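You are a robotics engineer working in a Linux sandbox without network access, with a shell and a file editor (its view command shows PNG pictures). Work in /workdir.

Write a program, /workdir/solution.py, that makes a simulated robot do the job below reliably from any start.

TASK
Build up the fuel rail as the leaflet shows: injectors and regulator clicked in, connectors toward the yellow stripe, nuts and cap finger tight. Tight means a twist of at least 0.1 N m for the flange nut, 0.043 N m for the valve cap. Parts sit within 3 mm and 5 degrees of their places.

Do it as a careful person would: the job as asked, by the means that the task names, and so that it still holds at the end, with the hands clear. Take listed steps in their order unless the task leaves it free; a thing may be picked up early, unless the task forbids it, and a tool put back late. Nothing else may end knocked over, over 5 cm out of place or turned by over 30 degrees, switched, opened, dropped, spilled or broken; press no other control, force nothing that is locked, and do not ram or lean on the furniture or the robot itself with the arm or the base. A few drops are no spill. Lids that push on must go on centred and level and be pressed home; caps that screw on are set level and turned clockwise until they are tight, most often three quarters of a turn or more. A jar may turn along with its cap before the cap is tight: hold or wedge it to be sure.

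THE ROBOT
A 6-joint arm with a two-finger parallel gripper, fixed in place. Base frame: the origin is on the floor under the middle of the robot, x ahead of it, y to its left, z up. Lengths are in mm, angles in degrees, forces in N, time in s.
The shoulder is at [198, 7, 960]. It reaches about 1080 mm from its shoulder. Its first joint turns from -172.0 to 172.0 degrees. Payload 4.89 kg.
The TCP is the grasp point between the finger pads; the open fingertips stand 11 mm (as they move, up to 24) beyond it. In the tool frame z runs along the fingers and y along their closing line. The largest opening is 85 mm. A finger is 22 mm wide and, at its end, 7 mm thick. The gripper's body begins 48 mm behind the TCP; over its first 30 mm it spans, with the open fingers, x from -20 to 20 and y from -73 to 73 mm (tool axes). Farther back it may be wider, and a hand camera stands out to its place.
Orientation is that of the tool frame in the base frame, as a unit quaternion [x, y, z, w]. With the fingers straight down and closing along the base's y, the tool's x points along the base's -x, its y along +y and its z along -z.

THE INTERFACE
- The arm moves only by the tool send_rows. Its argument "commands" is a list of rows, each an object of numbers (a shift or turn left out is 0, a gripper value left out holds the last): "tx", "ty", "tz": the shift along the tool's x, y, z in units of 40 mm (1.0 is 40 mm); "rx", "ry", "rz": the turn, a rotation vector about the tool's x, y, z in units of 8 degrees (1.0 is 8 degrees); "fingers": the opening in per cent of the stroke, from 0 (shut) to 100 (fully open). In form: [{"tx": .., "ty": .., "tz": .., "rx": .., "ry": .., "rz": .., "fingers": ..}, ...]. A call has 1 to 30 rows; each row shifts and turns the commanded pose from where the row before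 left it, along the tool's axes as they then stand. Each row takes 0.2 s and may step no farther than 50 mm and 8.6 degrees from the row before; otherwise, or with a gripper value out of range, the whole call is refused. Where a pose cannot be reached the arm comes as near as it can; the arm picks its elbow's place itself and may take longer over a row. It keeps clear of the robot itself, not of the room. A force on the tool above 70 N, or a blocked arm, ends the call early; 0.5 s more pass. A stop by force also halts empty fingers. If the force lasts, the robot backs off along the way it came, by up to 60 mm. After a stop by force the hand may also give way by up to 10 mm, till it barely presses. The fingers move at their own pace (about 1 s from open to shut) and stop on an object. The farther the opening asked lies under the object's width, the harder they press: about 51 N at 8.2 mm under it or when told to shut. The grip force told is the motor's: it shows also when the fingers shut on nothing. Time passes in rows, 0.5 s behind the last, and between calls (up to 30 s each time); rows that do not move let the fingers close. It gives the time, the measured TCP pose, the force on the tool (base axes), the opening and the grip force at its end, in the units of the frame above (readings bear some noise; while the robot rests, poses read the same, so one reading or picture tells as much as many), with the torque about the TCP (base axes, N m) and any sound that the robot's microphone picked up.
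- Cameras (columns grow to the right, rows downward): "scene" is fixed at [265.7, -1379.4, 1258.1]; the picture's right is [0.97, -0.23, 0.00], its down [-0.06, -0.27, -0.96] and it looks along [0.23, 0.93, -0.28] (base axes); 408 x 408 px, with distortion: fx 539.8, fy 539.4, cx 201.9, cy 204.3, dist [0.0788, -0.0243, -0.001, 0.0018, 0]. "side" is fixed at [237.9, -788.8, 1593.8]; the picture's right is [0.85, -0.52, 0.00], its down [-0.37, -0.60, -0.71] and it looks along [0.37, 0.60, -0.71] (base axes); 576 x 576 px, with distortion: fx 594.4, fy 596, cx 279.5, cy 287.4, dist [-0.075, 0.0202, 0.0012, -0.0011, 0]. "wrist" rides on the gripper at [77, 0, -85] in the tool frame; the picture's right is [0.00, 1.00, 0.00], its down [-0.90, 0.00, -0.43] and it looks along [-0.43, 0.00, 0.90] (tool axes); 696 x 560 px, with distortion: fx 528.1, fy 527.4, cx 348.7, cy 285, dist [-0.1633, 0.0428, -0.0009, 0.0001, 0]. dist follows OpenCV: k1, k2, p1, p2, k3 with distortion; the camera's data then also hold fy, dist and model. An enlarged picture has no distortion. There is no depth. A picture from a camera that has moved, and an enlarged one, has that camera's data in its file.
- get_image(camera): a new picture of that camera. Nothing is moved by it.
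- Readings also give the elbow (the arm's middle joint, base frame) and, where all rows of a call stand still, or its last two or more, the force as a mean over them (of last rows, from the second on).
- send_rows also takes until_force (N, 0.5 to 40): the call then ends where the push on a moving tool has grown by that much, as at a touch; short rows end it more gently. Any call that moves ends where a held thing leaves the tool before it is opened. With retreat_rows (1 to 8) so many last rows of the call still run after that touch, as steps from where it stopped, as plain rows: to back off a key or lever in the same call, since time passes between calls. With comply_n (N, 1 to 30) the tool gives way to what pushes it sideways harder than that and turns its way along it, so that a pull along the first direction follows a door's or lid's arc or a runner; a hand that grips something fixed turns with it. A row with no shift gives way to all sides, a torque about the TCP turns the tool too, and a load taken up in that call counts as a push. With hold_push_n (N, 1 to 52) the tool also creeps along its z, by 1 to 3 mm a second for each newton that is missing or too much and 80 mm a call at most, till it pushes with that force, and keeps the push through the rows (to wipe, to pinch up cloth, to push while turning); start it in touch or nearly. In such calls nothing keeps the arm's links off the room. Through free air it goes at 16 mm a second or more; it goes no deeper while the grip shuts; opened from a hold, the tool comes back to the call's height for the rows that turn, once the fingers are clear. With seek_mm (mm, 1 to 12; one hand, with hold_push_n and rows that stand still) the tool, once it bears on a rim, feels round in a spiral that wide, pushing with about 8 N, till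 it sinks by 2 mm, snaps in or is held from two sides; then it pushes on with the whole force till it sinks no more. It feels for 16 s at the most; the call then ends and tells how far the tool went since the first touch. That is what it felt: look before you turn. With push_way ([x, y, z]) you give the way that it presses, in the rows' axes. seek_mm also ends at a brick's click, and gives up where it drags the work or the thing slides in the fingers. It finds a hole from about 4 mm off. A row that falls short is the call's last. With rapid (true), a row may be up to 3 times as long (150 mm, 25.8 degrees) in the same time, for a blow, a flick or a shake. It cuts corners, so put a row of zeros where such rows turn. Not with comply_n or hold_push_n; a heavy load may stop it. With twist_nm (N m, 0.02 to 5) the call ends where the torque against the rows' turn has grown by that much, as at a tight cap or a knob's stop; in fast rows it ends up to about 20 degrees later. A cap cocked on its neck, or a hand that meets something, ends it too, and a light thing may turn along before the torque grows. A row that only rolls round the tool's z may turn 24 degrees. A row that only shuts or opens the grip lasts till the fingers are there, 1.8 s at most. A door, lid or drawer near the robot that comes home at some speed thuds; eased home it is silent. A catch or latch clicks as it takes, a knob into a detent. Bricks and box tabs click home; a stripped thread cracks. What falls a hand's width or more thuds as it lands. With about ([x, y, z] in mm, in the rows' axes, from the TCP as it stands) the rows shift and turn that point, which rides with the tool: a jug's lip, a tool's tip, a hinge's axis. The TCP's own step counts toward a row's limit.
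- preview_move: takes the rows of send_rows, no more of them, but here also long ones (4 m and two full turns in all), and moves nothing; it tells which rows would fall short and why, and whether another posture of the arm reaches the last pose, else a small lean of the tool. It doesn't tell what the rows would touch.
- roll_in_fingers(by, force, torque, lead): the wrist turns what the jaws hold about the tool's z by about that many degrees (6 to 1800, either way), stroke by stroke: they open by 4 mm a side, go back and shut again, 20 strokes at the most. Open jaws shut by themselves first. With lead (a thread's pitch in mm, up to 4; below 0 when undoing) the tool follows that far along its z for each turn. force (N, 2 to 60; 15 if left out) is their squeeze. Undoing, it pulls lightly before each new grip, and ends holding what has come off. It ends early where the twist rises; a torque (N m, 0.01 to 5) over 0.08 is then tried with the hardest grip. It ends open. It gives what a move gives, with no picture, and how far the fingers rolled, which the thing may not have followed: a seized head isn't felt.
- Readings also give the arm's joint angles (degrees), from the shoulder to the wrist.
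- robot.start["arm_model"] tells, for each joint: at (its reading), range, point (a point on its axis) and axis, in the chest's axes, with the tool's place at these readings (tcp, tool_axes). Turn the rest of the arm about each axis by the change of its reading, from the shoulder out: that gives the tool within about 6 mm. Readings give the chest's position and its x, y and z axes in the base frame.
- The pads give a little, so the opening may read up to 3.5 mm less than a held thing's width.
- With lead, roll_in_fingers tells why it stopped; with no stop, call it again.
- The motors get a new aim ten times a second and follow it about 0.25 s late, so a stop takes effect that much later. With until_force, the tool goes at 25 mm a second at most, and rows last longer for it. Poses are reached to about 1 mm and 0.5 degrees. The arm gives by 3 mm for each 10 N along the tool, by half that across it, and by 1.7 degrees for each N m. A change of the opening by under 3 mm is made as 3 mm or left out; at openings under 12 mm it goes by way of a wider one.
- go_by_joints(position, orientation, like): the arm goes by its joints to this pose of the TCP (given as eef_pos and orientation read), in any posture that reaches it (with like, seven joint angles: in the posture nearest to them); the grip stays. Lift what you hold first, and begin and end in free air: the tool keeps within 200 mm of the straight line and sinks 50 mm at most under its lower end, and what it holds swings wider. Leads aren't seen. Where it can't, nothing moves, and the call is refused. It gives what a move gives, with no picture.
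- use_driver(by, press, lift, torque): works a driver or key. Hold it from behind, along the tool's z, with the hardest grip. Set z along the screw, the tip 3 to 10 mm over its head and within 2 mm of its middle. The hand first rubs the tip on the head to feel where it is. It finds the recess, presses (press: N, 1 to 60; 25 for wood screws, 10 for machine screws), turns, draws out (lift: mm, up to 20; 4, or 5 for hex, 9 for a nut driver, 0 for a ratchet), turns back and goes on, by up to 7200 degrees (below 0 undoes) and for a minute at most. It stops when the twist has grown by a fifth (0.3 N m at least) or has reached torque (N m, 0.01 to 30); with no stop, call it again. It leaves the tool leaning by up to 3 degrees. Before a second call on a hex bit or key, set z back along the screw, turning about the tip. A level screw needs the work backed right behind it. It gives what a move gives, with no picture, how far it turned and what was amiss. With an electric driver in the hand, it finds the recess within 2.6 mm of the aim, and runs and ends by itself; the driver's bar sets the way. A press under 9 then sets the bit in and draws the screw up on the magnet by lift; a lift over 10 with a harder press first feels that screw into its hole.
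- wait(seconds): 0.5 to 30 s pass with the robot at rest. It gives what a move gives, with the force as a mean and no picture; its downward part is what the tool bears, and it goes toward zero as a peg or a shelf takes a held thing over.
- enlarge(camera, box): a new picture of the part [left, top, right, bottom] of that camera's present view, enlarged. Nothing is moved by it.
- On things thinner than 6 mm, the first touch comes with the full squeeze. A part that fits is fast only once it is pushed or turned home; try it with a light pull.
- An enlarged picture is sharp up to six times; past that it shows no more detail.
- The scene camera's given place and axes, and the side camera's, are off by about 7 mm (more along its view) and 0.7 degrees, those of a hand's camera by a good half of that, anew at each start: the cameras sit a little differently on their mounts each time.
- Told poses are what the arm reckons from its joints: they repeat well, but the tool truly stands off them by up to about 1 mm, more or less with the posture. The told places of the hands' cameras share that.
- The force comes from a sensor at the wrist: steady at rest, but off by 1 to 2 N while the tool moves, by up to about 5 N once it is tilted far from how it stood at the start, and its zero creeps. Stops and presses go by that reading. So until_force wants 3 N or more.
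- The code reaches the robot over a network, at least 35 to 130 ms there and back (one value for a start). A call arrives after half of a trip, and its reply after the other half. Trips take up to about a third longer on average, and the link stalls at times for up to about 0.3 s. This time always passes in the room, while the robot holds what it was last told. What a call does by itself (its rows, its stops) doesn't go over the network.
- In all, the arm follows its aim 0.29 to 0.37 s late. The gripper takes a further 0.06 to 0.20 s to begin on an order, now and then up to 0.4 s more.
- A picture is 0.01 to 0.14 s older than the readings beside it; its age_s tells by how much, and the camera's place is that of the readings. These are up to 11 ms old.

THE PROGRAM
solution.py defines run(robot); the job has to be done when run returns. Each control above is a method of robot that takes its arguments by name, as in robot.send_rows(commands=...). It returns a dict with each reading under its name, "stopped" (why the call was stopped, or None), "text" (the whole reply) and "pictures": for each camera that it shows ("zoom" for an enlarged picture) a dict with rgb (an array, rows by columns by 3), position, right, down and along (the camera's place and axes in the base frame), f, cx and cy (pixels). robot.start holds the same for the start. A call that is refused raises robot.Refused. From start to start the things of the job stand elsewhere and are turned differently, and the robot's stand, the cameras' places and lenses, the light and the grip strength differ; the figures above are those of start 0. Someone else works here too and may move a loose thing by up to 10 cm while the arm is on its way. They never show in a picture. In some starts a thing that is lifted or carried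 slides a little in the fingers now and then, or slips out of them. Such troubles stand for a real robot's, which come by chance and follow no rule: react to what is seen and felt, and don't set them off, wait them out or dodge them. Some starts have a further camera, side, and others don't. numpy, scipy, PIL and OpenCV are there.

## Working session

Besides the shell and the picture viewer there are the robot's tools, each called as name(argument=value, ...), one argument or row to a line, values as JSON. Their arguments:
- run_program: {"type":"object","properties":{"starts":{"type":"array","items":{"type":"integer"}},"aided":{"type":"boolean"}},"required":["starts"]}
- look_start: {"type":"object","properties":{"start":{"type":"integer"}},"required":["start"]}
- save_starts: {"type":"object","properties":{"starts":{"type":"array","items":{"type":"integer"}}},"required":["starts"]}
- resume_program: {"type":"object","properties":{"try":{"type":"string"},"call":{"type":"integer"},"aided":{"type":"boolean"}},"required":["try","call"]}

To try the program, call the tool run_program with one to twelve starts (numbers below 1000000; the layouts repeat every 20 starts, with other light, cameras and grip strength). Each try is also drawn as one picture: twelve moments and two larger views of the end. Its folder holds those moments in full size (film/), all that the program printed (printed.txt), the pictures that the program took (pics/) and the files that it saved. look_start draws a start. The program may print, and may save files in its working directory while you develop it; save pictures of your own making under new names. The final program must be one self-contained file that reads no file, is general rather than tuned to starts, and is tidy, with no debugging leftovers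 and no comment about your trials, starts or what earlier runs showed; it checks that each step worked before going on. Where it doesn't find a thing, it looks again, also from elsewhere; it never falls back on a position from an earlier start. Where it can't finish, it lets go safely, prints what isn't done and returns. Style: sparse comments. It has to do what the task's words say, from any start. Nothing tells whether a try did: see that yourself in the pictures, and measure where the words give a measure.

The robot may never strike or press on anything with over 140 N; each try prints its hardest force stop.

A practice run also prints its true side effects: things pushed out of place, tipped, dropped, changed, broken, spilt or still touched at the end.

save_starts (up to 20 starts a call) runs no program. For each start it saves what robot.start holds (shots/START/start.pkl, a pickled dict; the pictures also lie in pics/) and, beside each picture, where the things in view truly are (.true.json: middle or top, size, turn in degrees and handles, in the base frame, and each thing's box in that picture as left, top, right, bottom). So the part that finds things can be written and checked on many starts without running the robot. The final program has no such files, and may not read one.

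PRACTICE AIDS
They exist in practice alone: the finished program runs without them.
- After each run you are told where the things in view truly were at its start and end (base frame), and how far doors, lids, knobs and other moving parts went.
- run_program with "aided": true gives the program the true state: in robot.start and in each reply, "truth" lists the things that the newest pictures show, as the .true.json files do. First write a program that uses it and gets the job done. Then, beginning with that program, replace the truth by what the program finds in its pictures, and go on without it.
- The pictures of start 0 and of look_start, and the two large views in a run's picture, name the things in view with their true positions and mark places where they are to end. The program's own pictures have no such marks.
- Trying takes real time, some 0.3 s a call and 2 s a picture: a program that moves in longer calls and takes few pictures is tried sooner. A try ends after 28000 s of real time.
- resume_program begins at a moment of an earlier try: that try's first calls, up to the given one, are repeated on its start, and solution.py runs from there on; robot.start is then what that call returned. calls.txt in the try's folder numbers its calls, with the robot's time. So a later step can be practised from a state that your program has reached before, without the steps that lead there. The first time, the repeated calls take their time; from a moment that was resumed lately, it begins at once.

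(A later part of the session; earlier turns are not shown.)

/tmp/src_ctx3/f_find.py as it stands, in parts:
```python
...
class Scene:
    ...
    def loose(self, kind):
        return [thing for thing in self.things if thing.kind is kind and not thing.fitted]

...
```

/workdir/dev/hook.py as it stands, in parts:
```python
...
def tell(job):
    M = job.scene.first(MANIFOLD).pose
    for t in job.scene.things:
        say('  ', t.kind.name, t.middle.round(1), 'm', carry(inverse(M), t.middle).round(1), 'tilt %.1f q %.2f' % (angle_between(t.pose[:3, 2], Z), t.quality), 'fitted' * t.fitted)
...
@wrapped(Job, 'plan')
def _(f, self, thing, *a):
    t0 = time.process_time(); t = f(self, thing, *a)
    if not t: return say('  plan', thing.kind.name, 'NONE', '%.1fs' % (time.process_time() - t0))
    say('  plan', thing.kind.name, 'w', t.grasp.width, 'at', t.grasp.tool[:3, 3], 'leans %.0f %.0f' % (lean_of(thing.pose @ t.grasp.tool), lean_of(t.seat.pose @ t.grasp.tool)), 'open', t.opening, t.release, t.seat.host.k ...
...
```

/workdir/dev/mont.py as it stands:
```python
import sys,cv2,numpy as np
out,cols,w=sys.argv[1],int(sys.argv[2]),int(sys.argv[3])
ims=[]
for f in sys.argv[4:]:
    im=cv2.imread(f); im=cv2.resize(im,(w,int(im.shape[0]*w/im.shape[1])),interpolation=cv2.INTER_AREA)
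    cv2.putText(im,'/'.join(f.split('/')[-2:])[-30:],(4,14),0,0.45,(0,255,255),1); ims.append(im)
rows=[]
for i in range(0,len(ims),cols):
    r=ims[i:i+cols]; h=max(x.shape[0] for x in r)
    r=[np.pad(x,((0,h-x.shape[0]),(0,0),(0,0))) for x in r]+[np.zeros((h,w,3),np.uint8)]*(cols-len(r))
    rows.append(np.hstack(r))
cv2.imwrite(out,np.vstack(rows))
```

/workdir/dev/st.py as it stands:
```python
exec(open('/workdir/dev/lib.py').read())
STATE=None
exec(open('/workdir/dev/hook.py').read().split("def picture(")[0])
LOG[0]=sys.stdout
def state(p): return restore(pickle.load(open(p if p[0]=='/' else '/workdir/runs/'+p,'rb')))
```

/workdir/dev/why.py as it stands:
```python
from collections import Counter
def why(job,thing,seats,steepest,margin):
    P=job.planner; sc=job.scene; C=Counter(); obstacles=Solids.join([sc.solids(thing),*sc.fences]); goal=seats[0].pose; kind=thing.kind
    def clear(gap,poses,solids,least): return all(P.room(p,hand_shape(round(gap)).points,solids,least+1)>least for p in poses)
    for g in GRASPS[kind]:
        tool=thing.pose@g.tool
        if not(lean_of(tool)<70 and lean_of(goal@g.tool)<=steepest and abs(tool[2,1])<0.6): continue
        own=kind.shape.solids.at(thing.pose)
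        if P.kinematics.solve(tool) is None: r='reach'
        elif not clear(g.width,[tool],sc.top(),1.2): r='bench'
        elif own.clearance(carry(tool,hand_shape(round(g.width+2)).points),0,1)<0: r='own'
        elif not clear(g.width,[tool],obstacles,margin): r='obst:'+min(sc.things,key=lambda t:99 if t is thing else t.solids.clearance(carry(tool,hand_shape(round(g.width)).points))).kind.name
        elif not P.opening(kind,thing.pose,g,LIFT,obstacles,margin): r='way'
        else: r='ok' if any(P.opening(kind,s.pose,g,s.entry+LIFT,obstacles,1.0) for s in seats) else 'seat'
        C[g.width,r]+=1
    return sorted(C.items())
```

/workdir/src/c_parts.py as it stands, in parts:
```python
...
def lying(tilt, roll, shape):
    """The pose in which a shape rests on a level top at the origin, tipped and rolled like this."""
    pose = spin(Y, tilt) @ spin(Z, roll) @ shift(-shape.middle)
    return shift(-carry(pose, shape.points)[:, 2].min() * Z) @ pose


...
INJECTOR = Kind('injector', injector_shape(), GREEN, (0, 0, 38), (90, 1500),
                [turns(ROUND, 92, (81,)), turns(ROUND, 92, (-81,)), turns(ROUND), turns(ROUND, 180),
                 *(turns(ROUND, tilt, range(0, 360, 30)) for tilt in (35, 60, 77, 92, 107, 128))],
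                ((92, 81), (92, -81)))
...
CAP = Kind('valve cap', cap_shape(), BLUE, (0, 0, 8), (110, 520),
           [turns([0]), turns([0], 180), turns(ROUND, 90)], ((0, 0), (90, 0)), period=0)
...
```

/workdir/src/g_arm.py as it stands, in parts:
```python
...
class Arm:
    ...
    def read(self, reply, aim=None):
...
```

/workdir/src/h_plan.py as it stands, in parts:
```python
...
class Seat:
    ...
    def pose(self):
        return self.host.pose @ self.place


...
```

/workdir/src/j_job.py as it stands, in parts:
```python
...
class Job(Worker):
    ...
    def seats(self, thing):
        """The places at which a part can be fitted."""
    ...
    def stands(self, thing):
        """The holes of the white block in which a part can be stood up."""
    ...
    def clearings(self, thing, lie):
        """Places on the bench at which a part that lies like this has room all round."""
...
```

```bash
cd /workdir && sed -n '/checkpoint 344/,/checkpoint 352/p;/checkpoint 376/,/checkpoint 384/p' runs/020_start4/log.txt | cut -c1-150 | grep -v '  plan'; sed -n '/checkpoint 418/,/checkpoint 427/p' runs/020_start4/log.txt | cut -c1-150 | tail -6; echo; sed -n '/checkpoint 469/,/checkpoint 489/p' runs/020_start10/log.txt | cut -c1-190 | tail -24; echo; sed -n '/checkpoint 115/,/checkpoint 134/p' runs/020_start1/log.txt | cut -c1-190 | head -24
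```

```text
## checkpoint 344
345 1003.6 rows commands=13 -> [810.4, -388.2, 853.9] F [0.4, 0.2, 0.2] gap 51.5 0.1  | 
  locate 346 regulator q 0.61 moved [-0.37 -0.82  0.06] [-0. -0.  0.] foot 747.1 tilt 0.0 0.1s
347 1005.0 rows commands=2 -> [810.1, -389.4, 833.8] F [0.1, -0.4, 0.2] gap 51.5 0.0  | 
348 1007.9 rows commands=4 until_force=8 -> [810.2, -389.4, 784.2] F [0.2, -0.5, 0.4] gap 51.5 0.1  | 
349 1009.9 rows commands=[0.0] -> [810.2, -389.4, 784.4] F [0.2, -0.3, 0.5] gap 37.0 40.9  | 
350 1011.4 rows commands=4 -> [810.2, -389.4, 834.3] F [-0.2, -0.4, -0.7] gap 37.0 41.1  | 
351 1013.4 rows commands=10 -> [800.0, -339.9, 966.7] F [0.3, -0.5, 0.3] gap 0.0 21.9 STOP | heard: thud stopped in row 6: the held thing left the too
352 1014.9 wait seconds=1.0 -> [799.8, -340.0, 966.6] F [-0.1, -0.2, 0.0] gap 0.0 32.9  | 
#! Trouble the regulator is not in the fingers
## checkpoint 352
## checkpoint 376
377 1056.1 rows commands=12 -> [607.6, -441.5, 830.9] F [-0.2, 0.5, 0.8] gap 51.5 0.1  | 
  locate 378 regulator q 0.56 moved [ 4.12 -3.22 -1.11] [ 0.12 -0.35 -0.  ] foot 738.1 tilt 89.6 1.1s
379 1059.0 rows commands=3 -> [621.0, -439.9, 813.0] F [0.1, 0.2, 1.5] gap 51.5 0.0  | 
380 1061.9 rows commands=4 until_force=8 -> [641.7, -426.8, 769.8] F [-0.1, 0.5, 0.9] gap 51.2 0.1  | 
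381 1063.5 rows commands=[0.0] -> [641.7, -426.8, 770.0] F [0.4, 0.5, 1.1] gap 36.0 42.8  | 
382 1064.8 rows commands=3 -> [642.2, -427.1, 809.7] F [0.2, 0.5, 0.3] gap 36.0 42.8  | 
383 1067.1 rows commands=27 -> [690.2, -419.3, 840.3] F [0.4, 0.4, 0.5] gap 0.0 33.2 STOP | stopped in row 8: the held thing left the tool; the comman
384 1068.6 wait seconds=1.0 -> [690.2, -419.2, 840.5] F [0.3, 0.4, 0.8] gap 0.0 31.7  | 
#! Trouble the regulator is not in the fingers
## checkpoint 384
424 1149.0 rows commands=3 -> [647.7, -423.7, 808.5] F [0.4, -1.3, -2.0] gap 36.0 42.8  | 
425 1153.8 rows commands=20 -> [801.6, -397.1, 801.6] F [0.1, 0.6, 0.6] gap 36.0 42.4  | 
  hold 426 q 0.78 shift [ 2.09 -0.18 -2.88] foot [ 2.06 -0.19 -2.94] turn [ 0.01 -0.15  0.02]
  host 427 regulator block q 0.98 [-1.11  0.79 -0.18  0.    0.    0.37] z 739.13
#! Trouble the regulator sits badly in the fingers
## checkpoint 427

471 1234.7 rows commands=7 -> [448.0, -266.0, 836.1] F [0.5, -0.2, 0.3] gap 29.5 0.0  | 
  locate 472 valve cap q 0.79 moved [-1.06  0.33  0.  ] [ 0.  0. -0.] foot 738.2 tilt 0.0 0.3s
  plan valve cap w 15.7 at [ 0.   -0.   28.46] leans 0 0 open 29.7 29.7 rail [-125.     0.    38.3] 0.1s
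473 1236.5 rows commands=3 -> [446.8, -265.4, 816.7] F [-0.1, -1.2, 0.2] gap 29.5 0.0  | 
474 1239.4 rows commands=4 until_force=8 -> [447.1, -265.9, 766.5] F [0.0, -1.0, 0.0] gap 29.5 0.1  | 
475 1240.9 rows commands=[0.0] -> [447.2, -265.9, 766.5] F [-0.1, -0.9, 0.0] gap 16.0 50.4  | 
476 1242.2 rows commands=3 -> [447.0, -265.7, 806.3] F [0.2, -0.1, -0.1] gap 16.0 49.6  | 
477 1245.9 rows commands=15 -> [559.4, 53.8, 922.1] F [-0.4, -0.6, 0.3] gap 16.0 49.7  | 
  hold 478 q 0.68 shift [-0.13 -0.   -0.43] foot [-0.17 -0.04 -0.43] turn [ 0.26 -0.31 -0.  ]
  host 479 rail q 0.69 [-0.13  1.03  0.28  0.    0.    0.32] z 834.81
480 1247.4 rows commands=2 -> [559.2, 53.7, 918.1] F [0.0, -0.2, 0.1] gap 16.0 49.9  | 
481 1248.6 rows commands=3 -> [559.3, 53.7, 910.5] F [-0.1, -0.6, -0.2] gap 16.0 49.7  | 
  above [ 0.3  -0.34  9.49] lean 0.2
482 1249.8 rows commands=2 until_force=5 -> [558.9, 53.6, 905.0] F [-0.8, -1.0, 0.2] gap 16.0 49.9 STOP | stopped in row 2: touch
483 1251.4 wait seconds=1.0 -> [559.2, 53.7, 906.1] F [0.1, -0.4, 0.0] gap 16.0 49.8  | 
  left [ 0.2  -0.34  5.09]
484 1269.1 roll_in_fingers by=360 force=20 torque=0.08 lead=0.8 -> [559.3, 54.8, 903.0] F [0.4, -0.5, 0.1] gap 7.6 49.9 STOP | heard: thud, thud fingers rolled: 40.0 strokes: 1 stopped: the 
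485 1270.2 rows commands=2 -> [559.2, 54.7, 903.0] F [2.2, 1.8, 0.3] gap 7.6 50.3  | 
486 1281.7 roll_in_fingers by=360 force=20 torque=0.08 lead=0.8 -> [559.6, 54.8, 903.1] F [0.0, -0.4, 0.7] gap 13.6 0.0 STOP | fingers rolled: 1.0 strokes: 2 stopped: the twist at the wrist 
487 1282.8 rows commands=2 -> [559.1, 53.7, 904.1] F [-0.1, -0.3, -0.1] gap 13.6 0.0  | 
488 1285.5 roll_in_fingers by=360 force=20 torque=0.08 lead=0.8 -> [557.8, 54.3, 905.9] F [0.0, -0.3, -0.1] gap 0.0 40.2 STOP | fingers rolled: 0.0 strokes: 0 stopped: the jaws are shut, and
489 1287.0 rows commands=4 -> [558.0, 54.5, 945.7] F [0.3, -0.4, -0.2] gap 0.0 40.2  | 
#! Trouble the valve cap is not in the fingers
## checkpoint 489

## checkpoint 115
  plan injector w 34.1 at [ 4.33 18.14 41.  ] leans 3 2 open 48.1 48.1 manifold [431.24  32.7   12.03] 6.9s
  plan injector w 13.5 at [ 0.   22.78 70.53] leans 33 60 open 22.5 27.5 injector block [-25.   30.    8.8] 2.1s
  plan injector w 13.5 at [ 0.   22.78 70.53] leans 33 60 open 22.5 27.5 injector block [-25.   30.    8.8] 2.2s
116 201.0 rows commands=[22.5] -> [602.3, 14.9, 902.5] F [-0.8, -0.1, -0.4] gap 22.8 0.0  | 
117 205.9 rows commands=21 -> [622.4, 446.5, 829.5] F [-0.3, -0.4, -0.8] gap 22.8 0.0  | 
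118 207.0 rows commands=2 -> [624.3, 446.3, 832.2] F [-1.0, -0.4, -0.7] gap 22.8 0.0  | 
  locate 119 injector q 0.76 moved [-2.58 -0.28 -1.34] [1.43 0.41 6.1 ] foot 739.1 tilt 92.4 3.4s
  plan injector w 21 at [ 0.  19.8 14. ] leans 7 9 open 35 35 manifold [ 273.91 -137.7    12.03] 4.7s
120 216.3 rows commands=[35.0] -> [624.9, 447.1, 832.1] F [-0.9, -0.5, -1.2] gap 35.0 0.1  | 
121 218.0 rows commands=5 -> [536.9, 419.7, 840.2] F [0.0, -0.4, 0.1] gap 35.0 0.0  | 
  locate 122 injector q 0.77 moved [1.49 0.94 1.57] [-0.29 -0.06 -6.01] foot 739.1 tilt 92.1 2.9s
  plan injector w 13.5 at [ 0.   22.78 70.53] leans 34 60 open 22.5 27.5 injector block [-25.   30.    8.8] 2.3s
123 224.5 rows commands=[22.5] -> [537.1, 419.7, 840.1] F [0.0, -0.5, 0.0] gap 22.8 0.1  | 
124 226.4 rows commands=6 -> [625.2, 448.0, 830.2] F [-0.2, -0.3, -0.5] gap 22.8 0.1  | 
  locate 125 injector q 0.75 moved [-1.23 -0.36 -1.56] [0.32 0.05 6.06] foot 739.1 tilt 92.4 3.4s
  plan injector w 21 at [ 0.  19.8 14. ] leans 7 9 open 35 35 manifold [ 273.91 -137.7    12.03] 5.0s
126 236.1 rows commands=[35.0] -> [625.2, 448.1, 830.3] F [-0.1, -0.2, -0.6] gap 35.0 0.0  | 
127 237.9 rows commands=6 -> [536.6, 419.5, 839.5] F [0.1, -0.4, -0.2] gap 35.0 0.0  | 
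  locate 128 injector q 0.77 moved [1.61 0.03 1.51] [-0.45 -0.04 -5.98] foot 739.1 tilt 91.9 3.1s
  plan injector w 13.5 at [ 0.   22.78 70.53] leans 34 60 open 22.5 27.5 injector block [-25.   30.    8.8] 2.3s
129 244.6 rows commands=[22.5] -> [536.8, 419.6, 839.6] F [0.3, -0.3, 0.2] gap 22.8 0.0  | 
130 246.4 rows commands=6 -> [625.1, 447.3, 831.1] F [-0.5, 0.1, -0.1] gap 22.8 0.1  | 
  locate 131 injector q 0.76 moved [-2.11 -0.2  -1.51] [0.45 0.07 5.98] foot 739.1 tilt 92.4 3.5s
```

```bash
cd /workdir && sed -i 's/def _(f, self, thing, \*a):/def _(f, self, thing, *a, **k):/; s/t = f(self, thing, \*a)$/t = f(self, thing, *a, **k)/' dev/hook.py && cat > /tmp/t.py <<'Q'
exec(open('/workdir/dev/st.py').read()); exec(open('/workdir/dev/why.py').read())
for f,kind in (('020_start8/state_93.pkl',INJECTOR),('020_start3/state_155.pkl',INJECTOR),('020_start10/state_494.pkl',CAP)):
    job=state(f); print(f); tell(job)
    for th in job.scene.loose(kind):
        print(th.middle, 'seat',th.seat is not None, len(job.seats(th)),len(job.stands(th)), 'z axis',th.pose[:3,2],'x',th.pose[:3,0])
        print(' final',why(job,th,job.seats(th),1,1))
        if job.stands(th): print(' stand',why(job,th,job.stands(th),62,1))
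        for r in kind.rests: print(' rest',r,why(job,th,list(job.clearings(th,lying(*r,kind.shape)))[0],62,1))
Q
python3 /tmp/t.py | cut -c1-330; grep -A8 'checkpoint 93' runs/020_start8/log.txt | head -12 | cut -c1-160
python3 dev/mont.py /tmp/a.png 3 560 runs/020_start4/o_420_loc.jpg runs/020_start3/o_155_loc.jpg runs/020_start10/o_494_loc.jpg
```

```text
020_start8/state_93.pkl
   manifold [609.8 -70.5 809. ] m [ 0.  0. 70.] tilt 0.0 q 0.70 
   leaflet [901.3 -36.3 869.5] m [-33.9 291.5 130.6] tilt 0.0 q 0.58 
   regulator block [ 659.2 -341.1  746.9] m [270.7  49.1   7.9] tilt 0.0 q 1.00 
   valve cap [ 585.5 -323.4  746. ] m [252.9 -24.6   7. ] tilt 0.0 q 0.85 
   flange nut [ 728.6 -128.6  743.2] m [ 58.2 118.7   4.2] tilt 0.0 q 0.77 
   flange nut [ 511.5 -437.4  743.2] m [366.8 -98.6   4.2] tilt 0.0 q 0.83 
   injector [603.   34.5 811.8] m [-105.    -6.7   72.8] tilt 0.0 q 0.73 fitted
   injector block [609.3 294.2 750.5] m [-364.7   -0.1   11.5] tilt 0.0 q 0.98 
   injector [565.7 370.1 748.5] m [-440.6  -43.6    9.5] tilt 91.9 q 0.77 
   injector [829.7 280.7 748.2] m [-351.   220.2    9.3] tilt 91.6 q 0.83 
   injector [582.7 263.4 782.3] m [-333.9  -26.8   43.3] tilt 0.0 q 0.75 
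   rail [480.1  30.8 760.9] m [-101.4 -129.5   21.9] tilt 0.0 q 0.61 
   regulator [ 467.5 -214.3  756.4] m [ 143.7 -142.4   17.4] tilt 90.1 q 0.69 
[565.69 370.12 748.45] seat False 3 72 z axis [ 0.98 -0.19 -0.03] x [ 0.18  0.96 -0.2 ]
 final []
 stand [((13.5, 'bench'), 196), ((13.5, 'obst:injector block'), 30), ((13.5, 'own'), 8), ((13.5, 'reach'), 36), ((14.1, 'bench'), 40), ((14.1, 'obst:injector'), 2), ((14.1, 'obst:injector block'), 3), ((14.1, 'own'), 14), ((14.1, 'reach'), 16), ((14.1, 'seat'), 5), ((21, 'bench'), 203), ((21, 'obst:injector'), 4), ((21, 'obst:in
 rest (92, 81) [((13.5, 'bench'), 493), ((13.5, 'obst:injector block'), 117), ((13.5, 'own'), 74), ((13.5, 'reach'), 18), ((14.1, 'bench'), 147), ((14.1, 'obst:injector'), 2), ((14.1, 'obst:injector block'), 3), ((14.1, 'ok'), 49), ((14.1, 'own'), 84), ((14.1, 'reach'), 16), ((14.1, 'seat'), 1), ((14.1, 'way'), 10), ((21, 'bench
 rest (92, -81) []
[829.65 280.72 748.23] seat False 3 72 z axis [-0.87 -0.49 -0.03] x [ 0.49 -0.85 -0.19]
 final []
 stand [((13.5, 'bench'), 215), ((13.5, 'obst:injector block'), 1), ((13.5, 'obst:manifold'), 13), ((13.5, 'ok'), 6), ((13.5, 'own'), 6), ((13.5, 'reach'), 27), ((13.5, 'way'), 2), ((14.1, 'bench'), 59), ((14.1, 'obst:manifold'), 7), ((14.1, 'own'), 11), ((14.1, 'seat'), 3), ((21, 'bench'), 209), ((21, 'obst:manifold'), 20), ((2
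 rest (92, 81) [((13.5, 'bench'), 287), ((13.5, 'obst:injector block'), 1), ((13.5, 'obst:manifold'), 15), ((13.5, 'ok'), 48), ((13.5, 'own'), 59), ((13.5, 'reach'), 273), ((13.5, 'seat'), 8), ((13.5, 'way'), 11), ((14.1, 'bench'), 92), ((14.1, 'obst:leaflet'), 1), ((14.1, 'obst:manifold'), 13), ((14.1, 'ok'), 20), ((14.1, 'own'
 rest (92, -81) []
[582.69 263.38 782.26] seat True 3 96 z axis [0. 0. 1.] x [ 0.5  -0.87 -0.  ]
 final [((13.5, 'ok'), 205), ((13.5, 'reach'), 9), ((13.5, 'seat'), 2), ((19, 'ok'), 6), ((19, 'seat'), 14), ((21, 'obst:injector block'), 6), ((21, 'ok'), 39), ((21, 'own'), 141), ((21, 'reach'), 9), ((21, 'seat'), 21), ((33.4, 'ok'), 20), ((34.1, 'ok'), 30), ((34.1, 'reach'), 10)]
 stand [((13.5, 'bench'), 54), ((13.5, 'obst:manifold'), 2), ((13.5, 'ok'), 1506), ((13.5, 'own'), 250), ((13.5, 'reach'), 117), ((13.5, 'way'), 15), ((14.1, 'bench'), 134), ((14.1, 'own'), 234), ((14.1, 'reach'), 16), ((19, 'bench'), 2), ((19, 'ok'), 160), ((19, 'way'), 18), ((21, 'bench'), 172), ((21, 'obst:injector block'), 4
 rest (92, 81) [((13.5, 'bench'), 9), ((13.5, 'ok'), 13), ((13.5, 'own'), 65), ((13.5, 'reach'), 54), ((13.5, 'seat'), 104), ((13.5, 'way'), 7), ((14.1, 'bench'), 34), ((14.1, 'own'), 78), ((21, 'bench'), 39), ((21, 'obst:injector block'), 64), ((21, 'own'), 94), ((21, 'reach'), 54), ((21, 'seat'), 1), ((33.4, 'ok'), 1), ((33.4,
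 rest (92, -81) [((13.5, 'ok'), 13), ((13.5, 'own'), 85), ((13.5, 'reach'), 18), ((13.5, 'seat'), 134), ((13.5, 'way'), 2), ((14.1, 'bench'), 42), ((14.1, 'own'), 54), ((14.1, 'reach'), 16), ((21, 'bench'), 52), ((21, 'obst:injector block'), 63), ((21, 'own'), 117), ((21, 'reach'), 18), ((21, 'seat'), 2), ((33.4, 'obst:rail'), 3
020_start3/state_155.pkl
   manifold [ 417.8 -445.4  809.3] m [ 0.  0. 70.] tilt 0.0 q 0.74 
   leaflet [ 562.3 -676.   870.8] m [ 61.4 265.1 131.5] tilt 0.0 q 0.40 
   regulator block [ 262.8 -672.3  748.1] m [270.2  50.4   8.9] tilt 0.0 q 1.00 
   valve cap [ 317.9 -398.3  747.2] m [  37.2 -104.     8. ] tilt 0.0 q 0.88 
   flange nut [ 143.6 -655.2  744.5] m [342.3 -46.2   5.2] tilt 0.0 q 0.83 
   flange nut [  43.8 -714.6  744.5] m [454.7 -75.    5.2] tilt 0.0 q 0.82 
   rail [ 559.2 -255.3  762.2] m [-234.4  -33.9   22.9] tilt 0.0 q 0.63 
   regulator [ 369.3 -347.3  757.7] m [ -35.3 -103.5   18.4] tilt 90.0 q 0.74 
   injector [ 438.  -415.8  812.4] m [-35.2  -6.6  73.1] tilt 0.0 q 0.78 fitted
   injector [ 388.4 -465.4  812.1] m [35.  -6.7 72.8] tilt 0.0 q 0.76 fitted
   injector block [ 675.8 -186.3  750.5] m [-365.6   -0.1   11.2] tilt 0.0 q 0.94 
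   injector [ 706.8 -116.8  749.6] m [-436.8  -27.2   10.3] tilt 87.8 q 0.77 
   injector [ 487.3 -366.3  811.9] m [-105.1   -6.6   72.6] tilt 0.0 q 0.79 fitted
[ 706.83 -116.76  749.59] seat False 1 96 z axis [ 0.69 -0.72  0.04] x [ 0.72  0.68 -0.13]
 final []
 stand [((13.5, 'bench'), 99), ((13.5, 'obst:injector block'), 33), ((13.5, 'own'), 12), ((13.5, 'reach'), 72), ((14.1, 'bench'), 32), ((14.1, 'obst:injector block'), 5), ((14.1, 'own'), 3), ((14.1, 'reach'), 24), ((21, 'bench'), 153), ((21, 'obst:injector block'), 24), ((21, 'own'), 3), ((21, 'reach'), 36), ((33.4, 'bench'), 51
 rest (92, 81) [((13.5, 'bench'), 287), ((13.5, 'obst:injector block'), 154), ((13.5, 'own'), 90), ((13.5, 'reach'), 45), ((14.1, 'bench'), 156), ((14.1, 'obst:injector block'), 28), ((14.1, 'own'), 37), ((14.1, 'reach'), 34), ((14.1, 'way'), 1), ((21, 'bench'), 399), ((21, 'obst:injector block'), 104), ((21, 'own'), 28), ((21, 
 rest (92, -81) []
020_start10/state_494.pkl
   manifold [559.6 -70.5 809. ] m [ 0.  0. 70.] tilt 0.0 q 0.73 
   leaflet [821.8 -55.3 869.7] m [-15.  262.2 130.7] tilt 0.0 q 0.58 
   regulator block [ 609.  -340.3  747. ] m [269.8  49.2   8.1] tilt 0.0 q 1.00 
   injector block [559.9 295.1 750. ] m [-365.6    0.6   11. ] tilt 0.0 q 0.99 
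   injector [ 553.  -105.6  811.9] m [35.1 -6.6 72.9] tilt 0.0 q 0.80 fitted
   injector [553.2 -35.1 811.7] m [-35.4  -6.4  72.8] tilt 0.0 q 0.77 fitted
   rail [572.5 -61.2 857.7] m [ -9.3  12.9 118.7] tilt 0.0 q 0.52 fitted
   injector [553.2  34.9 811.7] m [-105.4   -6.3   72.7] tilt 0.0 q 0.76 fitted
   injector [ 553.2 -175.2  812. ] m [104.7  -6.5  73.1] tilt 0.0 q 0.75 fitted
   flange nut [ 587.7 -140.7  873.9] m [ 70.2  28.1 134.9] tilt 0.0 q 0.80 fitted
   flange nut [587.5  -0.5 873.9] m [-70.   28.  134.9] tilt 0.0 q 0.89 fitted
   regulator [ 558.4 -196.   896.3] m [125.5  -1.3 157.3] tilt 0.0 q 0.75 fitted
   valve cap [527.4 233.9 746.4] m [-304.4  -31.9    7.4] tilt 87.1 q 0.92 
[527.41 233.88 746.42] seat False 12 0 z axis [-0.99 -0.11  0.05] x [-0.05 -0.01 -1.  ]
 final []
 rest (0, 0) [((15.7, 'bench'), 154), ((15.7, 'obst:injector block'), 6), ((15.7, 'reach'), 80)]
 rest (90, 0) [((15.7, 'bench'), 439), ((15.7, 'obst:injector block'), 49), ((15.7, 'reach'), 168)]
## checkpoint 93
  plan injector NONE 2.7s
  plan injector NONE 3.8s
  plan injector NONE 3.7s
  plan injector NONE 3.9s
#! Trouble there is no room to take the injector
## checkpoint 93
  plan injector NONE 2.7s
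  plan injector NONE 3.9s
  plan injector NONE 3.7s
  plan injector NONE 3.9s
#! Trouble there is no room to take the injector
```

View /tmp/a.png

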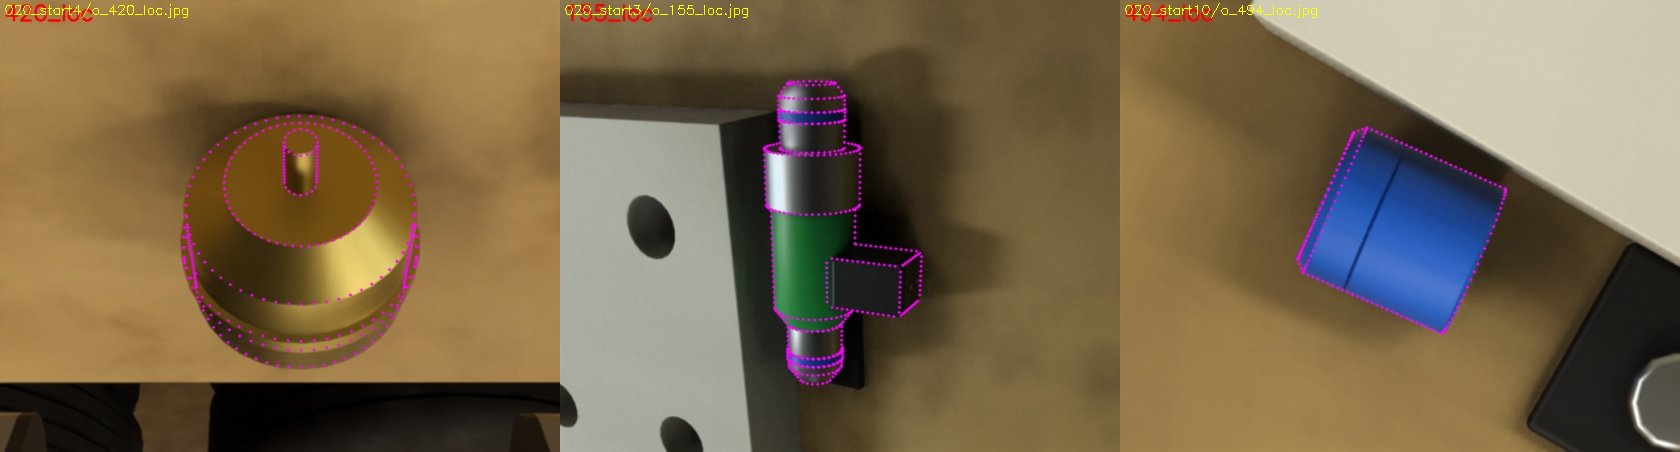

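```bash
cd /workdir && wc -l src/*.py
```

```text
  106 src/a_geom.py
  167 src/b_solids.py
  242 src/c_parts.py
   68 src/d_kin.py
  161 src/e_vision.py
  302 src/f_find.py
   64 src/g_arm.py
  195 src/h_plan.py
  160 src/i_sight.py
  371 src/j_job.py
 1836 total
```

```bash
cd /workdir && cat src/j_job.py
```

```text
# ---------------------------------------------------------------- handling

# The opening of the fingers for pressing on a part, and the height at which they meet it.
CROWNS = {INJECTOR: (0, 68), REGULATOR: (13, 40)}
# A thread's pitch, the turn that it takes in all, and the torque to which it is tightened.
THREADS = {NUT: (1.25, 2160, 0.2), CAP: (0.8, 1080, 0.08)}
# How far a held part is expected to be off, in shifts and turns along its own axes.
SWAY = {INJECTOR: (3, 3, 3, 4, 4, 6), REGULATOR: (3, 3, 3, 4, 4, 1), RAIL: (3, 0.7, 2, 0.2, 2, 0.7),
        NUT: (2, 2, 1, 1.5, 1.5, 3), CAP: (2, 2, 1, 1.5, 1.5, 1)}
SETBACKS = 8


class Job(Worker):
    """Takes the parts to their seats."""

    def seats(self, thing):
        """The places at which a part can be fitted."""
        kind, manifold, rail = thing.kind, self.scene.first(MANIFOLD), self.scene.first(RAIL)
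        if kind is INJECTOR:
            seats = [Seat(manifold, shift([x, 0, BOSS_TOP - INJECTOR_STUB]) @ spin(Z, -90), INJECTOR_STUB, True) for x in BORES]
        elif kind is RAIL:
            seats = [Seat(manifold, shift((POST_TOP - EAR_UNDER) * Z), STUD_TOP - POST_TOP, True)]
        else:
            host, spots, entry = {
                NUT: (manifold, [(x, y, NUT_SEAT) for x, y in STUDS], STUD_TOP - NUT_SEAT),
                REGULATOR: (rail, [(PORT_X, 0, REGULATOR_SEAT)], PORT_TOP - REGULATOR_SEAT),
                CAP: (rail, [(VALVE_X, 0, CAP_SEAT)], VALVE_TOP - CAP_SEAT)}[kind]
            seats = [Seat(host, shift(spot) @ spin(Z, yaw), entry, True) for spot, yaw in product(spots, range(0, 360, 30))]
        return self.vacant(seats, thing)

    def stands(self, thing):
        """The holes of the white block in which a part can be stood up."""
        block, holes, top, stub = {
            INJECTOR: (LARGE_BLOCK, LARGE_HOLES, LARGE_TOP, INJECTOR_STUB),
            REGULATOR: (SMALL_BLOCK, SMALL_HOLES, SMALL_TOP, REGULATOR_STUB)}.get(thing.kind, (None, (), 0, 0))
        host = self.scene.first(block)
        return self.vacant([Seat(host, shift([x, y, top - stub]) @ spin(Z, yaw), stub)
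                            for (x, y), yaw in product(holes, ROUND) if host], thing)

    def vacant(self, seats, thing):
        others = Solids.join([other.solids for other in self.scene.things if other is not thing
                              and other.kind.rests and (other.kind is thing.kind or not other.fitted)])
        points = thing.kind.shape.points[::5]
        return [seat for seat in seats if others.clearance(carry(seat.pose, points), 0, 1) > 0]

    def clearings(self, thing, lie):
        """Places on the bench at which a part that lies like this has room all round."""
        manifold, others = self.scene.first(MANIFOLD), self.scene.hindrances(thing)
        base, points = self.planner.kinematics.base, thing.kind.shape.points[::7]
        seats = [Seat(manifold, shift([x, y, 0]) @ spin(Z, yaw) @ lie)
                 for x, y, yaw in product(range(-480, 481, 60), (-115, -60, 0, 60, 120), range(0, 360, 30))
                 if 380 < norm((carry(manifold.pose, [x, y, 0]) - base)[:2]) < 720
                 and norm((carry(manifold.pose, [x, y, 0]) - thing.middle)[:2]) > 30]
        seats = [seat for seat in seats if carry(seat.place, points)[:, 1].min() > -175]
        rooms = [others.clearance(carry(seat.pose, points), 0, 70) for seat in seats]
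        for least in (70, 45, 20):
            yield [seat for seat, room in zip(seats, rooms) if room >= least]

    def goals(self, thing, aside):
        """Sets of seats for a part's next move, the best first, each with the lean that the tool may have there."""
        if not aside:
            yield self.seats(thing), 1
            if not thing.seat:
                yield self.stands(thing), 62
        rests = list(thing.kind.rests)
        if thing.kind is INJECTOR:
            rests.append((92, 180 - bearing(thing.pose[2])))
        for tilt, roll in rests:
            for seats in self.clearings(thing, lying(tilt, roll, thing.kind.shape)):
                yield seats, 62

    def plan(self, thing, aside=False):
        """The next move of a part on its way to being fitted, or out of the way."""
        for (seats, steepest), margin in ((goal, margin) for goal in self.goals(thing, aside) for margin in (3, 1)):
            transfer = self.planner.transfer(self.arm.aim, thing, seats, steepest, margin)
            if transfer:
                return transfer
        return None

    def approach(self, thing, aside):
        """Brings the hand before a part and measures it from there; gives its next move."""
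        seen = None
        for _ in range(6):
            transfer = self.plan(thing, aside)
            if thing.seen_from > 300 and not (transfer and transfer.seat.entry) and self.face(thing.middle, 230, without=thing):
                self.locate(thing)
                continue
            if not transfer:
                raise Trouble(f'there is no room to take the {thing.kind.name}')
            ready = thing.pose @ transfer.grasp.tool @ shift(-STAND_OFF * Z)
            change = np.inf if seen is None else np.abs(difference(seen, ready)).max()
            self.arm.grip(transfer.opening)
            if change > 8 and not self.reach(ready):
                thing.tried += (transfer.grasp,)
                continue
            if change < 20:
                return transfer
            seen = self.arm.pose
            self.locate(thing)
        raise Trouble(f'the hand does not get to the {thing.kind.name}')

    def pick(self, transfer):
        arm, thing, grasp = self.arm, transfer.thing, transfer.grasp
        tool = thing.pose @ grasp.tool
        rise, thing.seat = LIFT + (thing.seat.entry if thing.seat else 0), None
        thing.tried += (grasp,)
        arm.slide(tool @ shift(-50 * Z))
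        there = arm.slide(tool, until_force=8) or difference(arm.pose, tool)[2] < 2
        if there:
            arm.grip(0)
        if not there or abs(arm.gap - grasp.width) > 5:
            arm.grip(transfer.opening)
            arm.slide(tool @ shift(-STAND_OFF * Z))
            thing.seen_from = np.inf
            raise Trouble(f'the {thing.kind.name} is not where the fingers sought it')
        self.held, self.hold = thing, inverse(arm.pose) @ thing.pose
        arm.slide(shift(rise * Z) @ arm.aim)
        self.check_hold()

    def measure_hold(self, view):
        """Measures how the part sits in the fingers."""
        thing, tool = self.held, self.arm.pose
        kind, pose = thing.kind, tool @ self.hold
        found = [self.scene.settle(kind, pose, [view], thing, 3, SWAY[kind])]
        if found[0].quality < 0.5:
            moves = [shift(step * axis) for axis in (X, Z) for step in (-10, -5, 5, 10)]
            moves += [spin(Y, turn) for turn in (-25, -12, 12, 25)]
            pivot = tool @ shift((fingertip(self.arm.gap) - 8) * Z)
            found += [self.scene.settle(kind, pivot @ move @ inverse(pivot) @ pose, [view], thing, 3, SWAY[kind]) for move in moves]
        best = max(found, key=lambda t: t.merit)
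        if best.quality < 0.3:
            raise Trouble(f'the {kind.name} has moved in the fingers')
        self.hold = inverse(tool) @ turned_like(kind, best.pose, pose)

    def measure_host(self, host, views):
        found = self.scene.settle(host.kind, host.pose, views, host, 3, (2, 2, 0.7, 0.01, 0.01, 1))
        if found.quality > 0.3:
            host.pose = found.pose

    def offer(self, seat):
        """Holds the part just above its seat; gives the tool's pose at which it is seated."""
        arm, thing, shape = self.arm, self.held, self.held.kind.shape
        for _ in range(3):
            before = self.hold
            self.go(shift((seat.entry + HOVER) * Z) @ seat.pose @ inverse(self.hold))
            self.check_hold()
            close = self.look(np.vstack([ball(carry(arm.pose @ self.hold, shape.middle), shape.radius + 6),
                                         ball(carry(seat.pose, seat.entry * Z), 12)]))
            self.measure_hold(close)
            thing.pose = arm.pose @ self.hold
            if np.abs(difference(before, self.hold)).max() < 4:
                break
        if seat.entry:
            self.measure_host(seat.host, [close, self.look()])
        goal = seat.pose @ inverse(self.hold)
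        if self.planner.room(goal, hand_shape(round(arm.gap)).points, self.scene.obstacles(thing)) < -1.5:
            raise Trouble(f'the {thing.kind.name} sits badly in the fingers')
        arm.slide(shift((seat.entry + 10) * Z) @ goal)
        arm.creep(shift((seat.entry + 3) * Z) @ goal)
        self.check_hold()
        return goal

    def insert(self, seat):
        """Brings the part into its seat, feeling for the way in if need be; gives the tool's pose at which it is seated."""
        arm, kind = self.arm, self.held.kind
        gentle = seat.final and kind in THREADS
        short = seat.entry - 1 if gentle else 2 if kind is RAIL else 3
        for _ in range(3):
            goal = self.offer(seat)
            arm.slide(shift(-3 * Z) @ goal, until_force=5 if gentle else 8)
            for options in ({}, {'seek_mm': 3}):
                if arm.pose[2, 3] > goal[2, 3] + short and seat.entry:
                    arm.push(6 if gentle else 12, **options)
            self.check_hold()
            if arm.pose[2, 3] < goal[2, 3] + short + 1 or not seat.entry:
                return goal
            arm.ease()
            arm.slide(shift((seat.entry + HOVER) * Z) @ goal)
        raise Trouble(f'the {kind.name} does not go in')

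    def leave(self, seat, release):
        arm, thing = self.arm, self.held
        arm.ease()
        thing.pose, thing.seat, thing.tried = seat.pose, seat if seat.entry else None, ()
        arm.grip(release)
        self.held = None
        arm.slide(arm.aim @ shift(-STAND_OFF * Z))

    def press(self, thing):
        """Presses on a part's top with the fingertips."""
        arm, (gap, top) = self.arm, CROWNS[thing.kind]
        tool = pointing(-Z, arm.aim[:3, 0], carry(thing.pose, (top + fingertip(gap)) * Z))
        arm.grip(gap)
        self.go(shift(15 * Z) @ tool)
        arm.slide(shift(-4 * Z) @ tool, until_force=8)
        arm.push(52, 14)
        arm.ease()
        arm.slide(shift(30 * Z) @ tool)

    def click_in(self, transfer, before):
        arm, thing = self.arm, transfer.thing
        if arm.clicks == before:
            arm.push(0.55 * arm.squeeze, 10)
        self.leave(transfer.seat, transfer.release)
        self.verify(thing)
        for _ in range(3):
            if arm.clicks == before:
                self.press(thing)
        if arm.clicks == before:
            thing.seat = None
            raise Trouble(f'the {thing.kind.name} does not click in')

    def screw_on(self, transfer, goal):
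        arm, thing, seat = self.arm, transfer.thing, transfer.seat
        pitch, whole, torque = THREADS[thing.kind]
        depth = -(goal[2, 3] - seat.pose[2, 3])
        turned, tight = 0, 0

        def centre():
            left = pitch * max(whole - turned, 0) / 360
            arm.slide(pointing(-Z, arm.pose[:3, 0], seat.pose[:3, 3] + (left + 0.5 - depth) * Z))

        if lean_of(goal) > 2.5 or norm((goal - seat.pose)[:2, 3]) > 2:
            arm.ease()
            arm.grip(transfer.grasp.width + 8)
            depth = -transfer.grasp.tool[2, 3]
            centre()
        while tight < 2 and turned < whole + 1500:
            step = arm.roll(360, pitch, torque)
            turned += step
            if arm.gap < 6:
                arm.slide(shift(LIFT * Z) @ arm.pose)
                self.check_hold()
            tight = (tight if step < 45 else 0) + 1 if 'torque asked' in (arm.stopped or '') else 0
            if step < 1 and not tight:
                break
            centre()
        if tight and turned < 0.6 * whole:
            arm.roll(-turned - 360, pitch, 2 * torque)
            arm.grip(0)
            self.hold = inverse(arm.pose) @ shift((arm.pose[2, 3] + depth - seat.pose[2, 3]) * Z) @ seat.pose
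            raise Trouble(f'the {thing.kind.name} binds on its thread')
        self.leave(seat, transfer.release)
        self.verify(thing)
        if not tight:
            thing.seat = None
            raise Trouble(f'the {thing.kind.name} does not get tight')

    def verify(self, thing):
        """Looks, if need be also from elsewhere, whether a part is in its seat."""
        kind, eyes = thing.kind, []
        for _ in range(3):
            view = self.look_at(thing.middle, kind.shape.radius + 8)
            found = max((self.scene.settle(kind, thing.pose @ spin(Z, roll), [view], thing, 2, (1, 1, 3, 1.5, 1.5, 10))
                         for roll in ((0, 20, 40) if kind is NUT else (0,))), key=lambda t: t.merit)
            distance, turn = apart(kind, thing.pose, found.pose)
            if found.quality > 0.3 and distance < 3 and (turn < 3.8 or kind is NUT):
                return found
            eyes.append(view.eye)
            self.face(thing.middle, 150 + 1.5 * kind.shape.radius, unlike=eyes, without=thing)
        thing.seat, thing.seen_from = None, np.inf
        raise Trouble(f'the {kind.name} is not in its seat')

    def move_on(self, thing, aside=False):
        """Takes a part one step further on its way."""
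        transfer = self.approach(thing, aside)
        self.pick(transfer)
        seat, clicks = transfer.seat, self.arm.clicks
        goal = self.insert(seat)
        if not seat.final:
            self.leave(seat, transfer.release)
        elif thing.kind in THREADS:
            self.screw_on(transfer, goal)
        elif thing.kind is RAIL:
            self.arm.push(20)
            self.leave(seat, transfer.release)
            self.verify(thing)
        else:
            self.click_in(transfer, clicks)
        thing.fitted = seat.final

    def put_down(self):
        """Sets what the hand holds on a free spot of the bench, as it hangs in the fingers."""
        arm, thing = self.arm, self.held
        arm.ease()
        stuck = not arm.slide(shift(LIFT * Z) @ arm.aim, until_force=30) and arm.force[2] < -10
        self.check_hold()
        thing.pose, thing.seen_from = arm.pose @ self.hold, np.inf
        grasp, release = Grasp(inverse(self.hold), arm.gap, 0), arm.gap + 10
        lie = frame(thing.pose[:3, :3]) @ shift(-thing.kind.shape.middle)
        lie = shift((25 - foot(thing.kind, lie)) * Z) @ lie
        hand, obstacles = hand_shape(round(release)).points, self.scene.obstacles(thing)
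        tools = (tool for seats in self.clearings(thing, lie)
                 for tool in sorted((seat.pose @ grasp.tool for seat in seats), key=lambda tool: self.planner.travel(arm.aim, tool)))
        tool = None if stuck else next((tool for tool in tools if self.planner.room(tool, hand, obstacles) > 12), None)
        if tool is not None:
            self.go(tool)
            arm.slide(shift(-45 * Z) @ tool, until_force=5)
            self.check_hold()
        self.leave(Seat(thing, inverse(thing.pose) @ arm.pose @ self.hold), release)

    def advance(self, kind):
        """Moves a part of this kind a step on, or something that is in its way."""
        scene = self.scene
        if self.held:
            self.put_down()
        if self.missed is not None or not scene.loose(kind):
            self.search(WANTED, self.missed)
        things = sorted(scene.loose(kind), key=lambda t: (len(t.tried), not t.seat, norm(t.middle - self.arm.pose[:3, 3])))
        if not things:
            raise Trouble(f'a {kind.name} is not to be found')
        choice = None
        for thing in things:
            transfer = self.plan(thing)
            if transfer and (transfer.seat.entry or not choice):
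                choice = thing
            if transfer and transfer.seat.entry:
                break
        choice = choice or next((thing for thing in things if thing.seen_from > 300), None)
        if choice:
            return self.move_on(choice)
        spots = np.vstack([carry(things[0].pose, kind.shape.points), carry(scene.first(MANIFOLD).pose, [(x, 0, 50) for x in BORES])])
        gaps = {t: t.solids.clearance(spots, 0, 100) for t in scene.things if t.kind.rests and not t.fitted and t is not things[0]}
        for other in sorted(gaps, key=gaps.get):
            if gaps[other] < 60 and self.plan(other, aside=True):
                return self.move_on(other, aside=True)
        things[0].seen_from = np.inf
        raise Trouble(f'there is no room to take the {kind.name}')

    def left(self, kind):
        return NEEDED[kind] - sum(thing.kind is kind and thing.fitted for thing in self.scene.things)

    def fit(self, kind):
        """Fits all parts of a kind, and starts over with a part when a step goes wrong."""
        setbacks = 0
        for _ in range(6 * NEEDED[kind] + 3 * SETBACKS):
            left = self.left(kind)
            if not left:
                return
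            try:
                self.advance(kind)
            except (Trouble, self.robot.Refused) as trouble:
                print(f'Setback: {trouble}.')
                setbacks += 1
                if setbacks > SETBACKS:
                    raise
            if self.left(kind) < left:
                setbacks = 0
        raise Trouble(f'the {kind.name} gets no nearer to its seat')

    def stand_back(self):
        if self.held:
            self.put_down()
        self.go(self.planner.raised(self.arm.aim, self.scene.level + 330))
        self.arm.grip(OPEN)


def run(robot):
    job = Job(robot)
    try:
        job.survey()
        for kind in NEEDED:
            job.fit(kind)
    except (Trouble, robot.Refused) as trouble:
        print(f'Stopped: {trouble}.')
    try:
        job.stand_back()
    except (Trouble, robot.Refused) as trouble:
        print(f'Could not stand back: {trouble}.')
    undone = [f'{job.left(kind)} x {kind.name}' for kind in NEEDED if job.left(kind)]
    print('Not fitted: ' + ', '.join(undone) if undone else 'The fuel rail is built up.')
```

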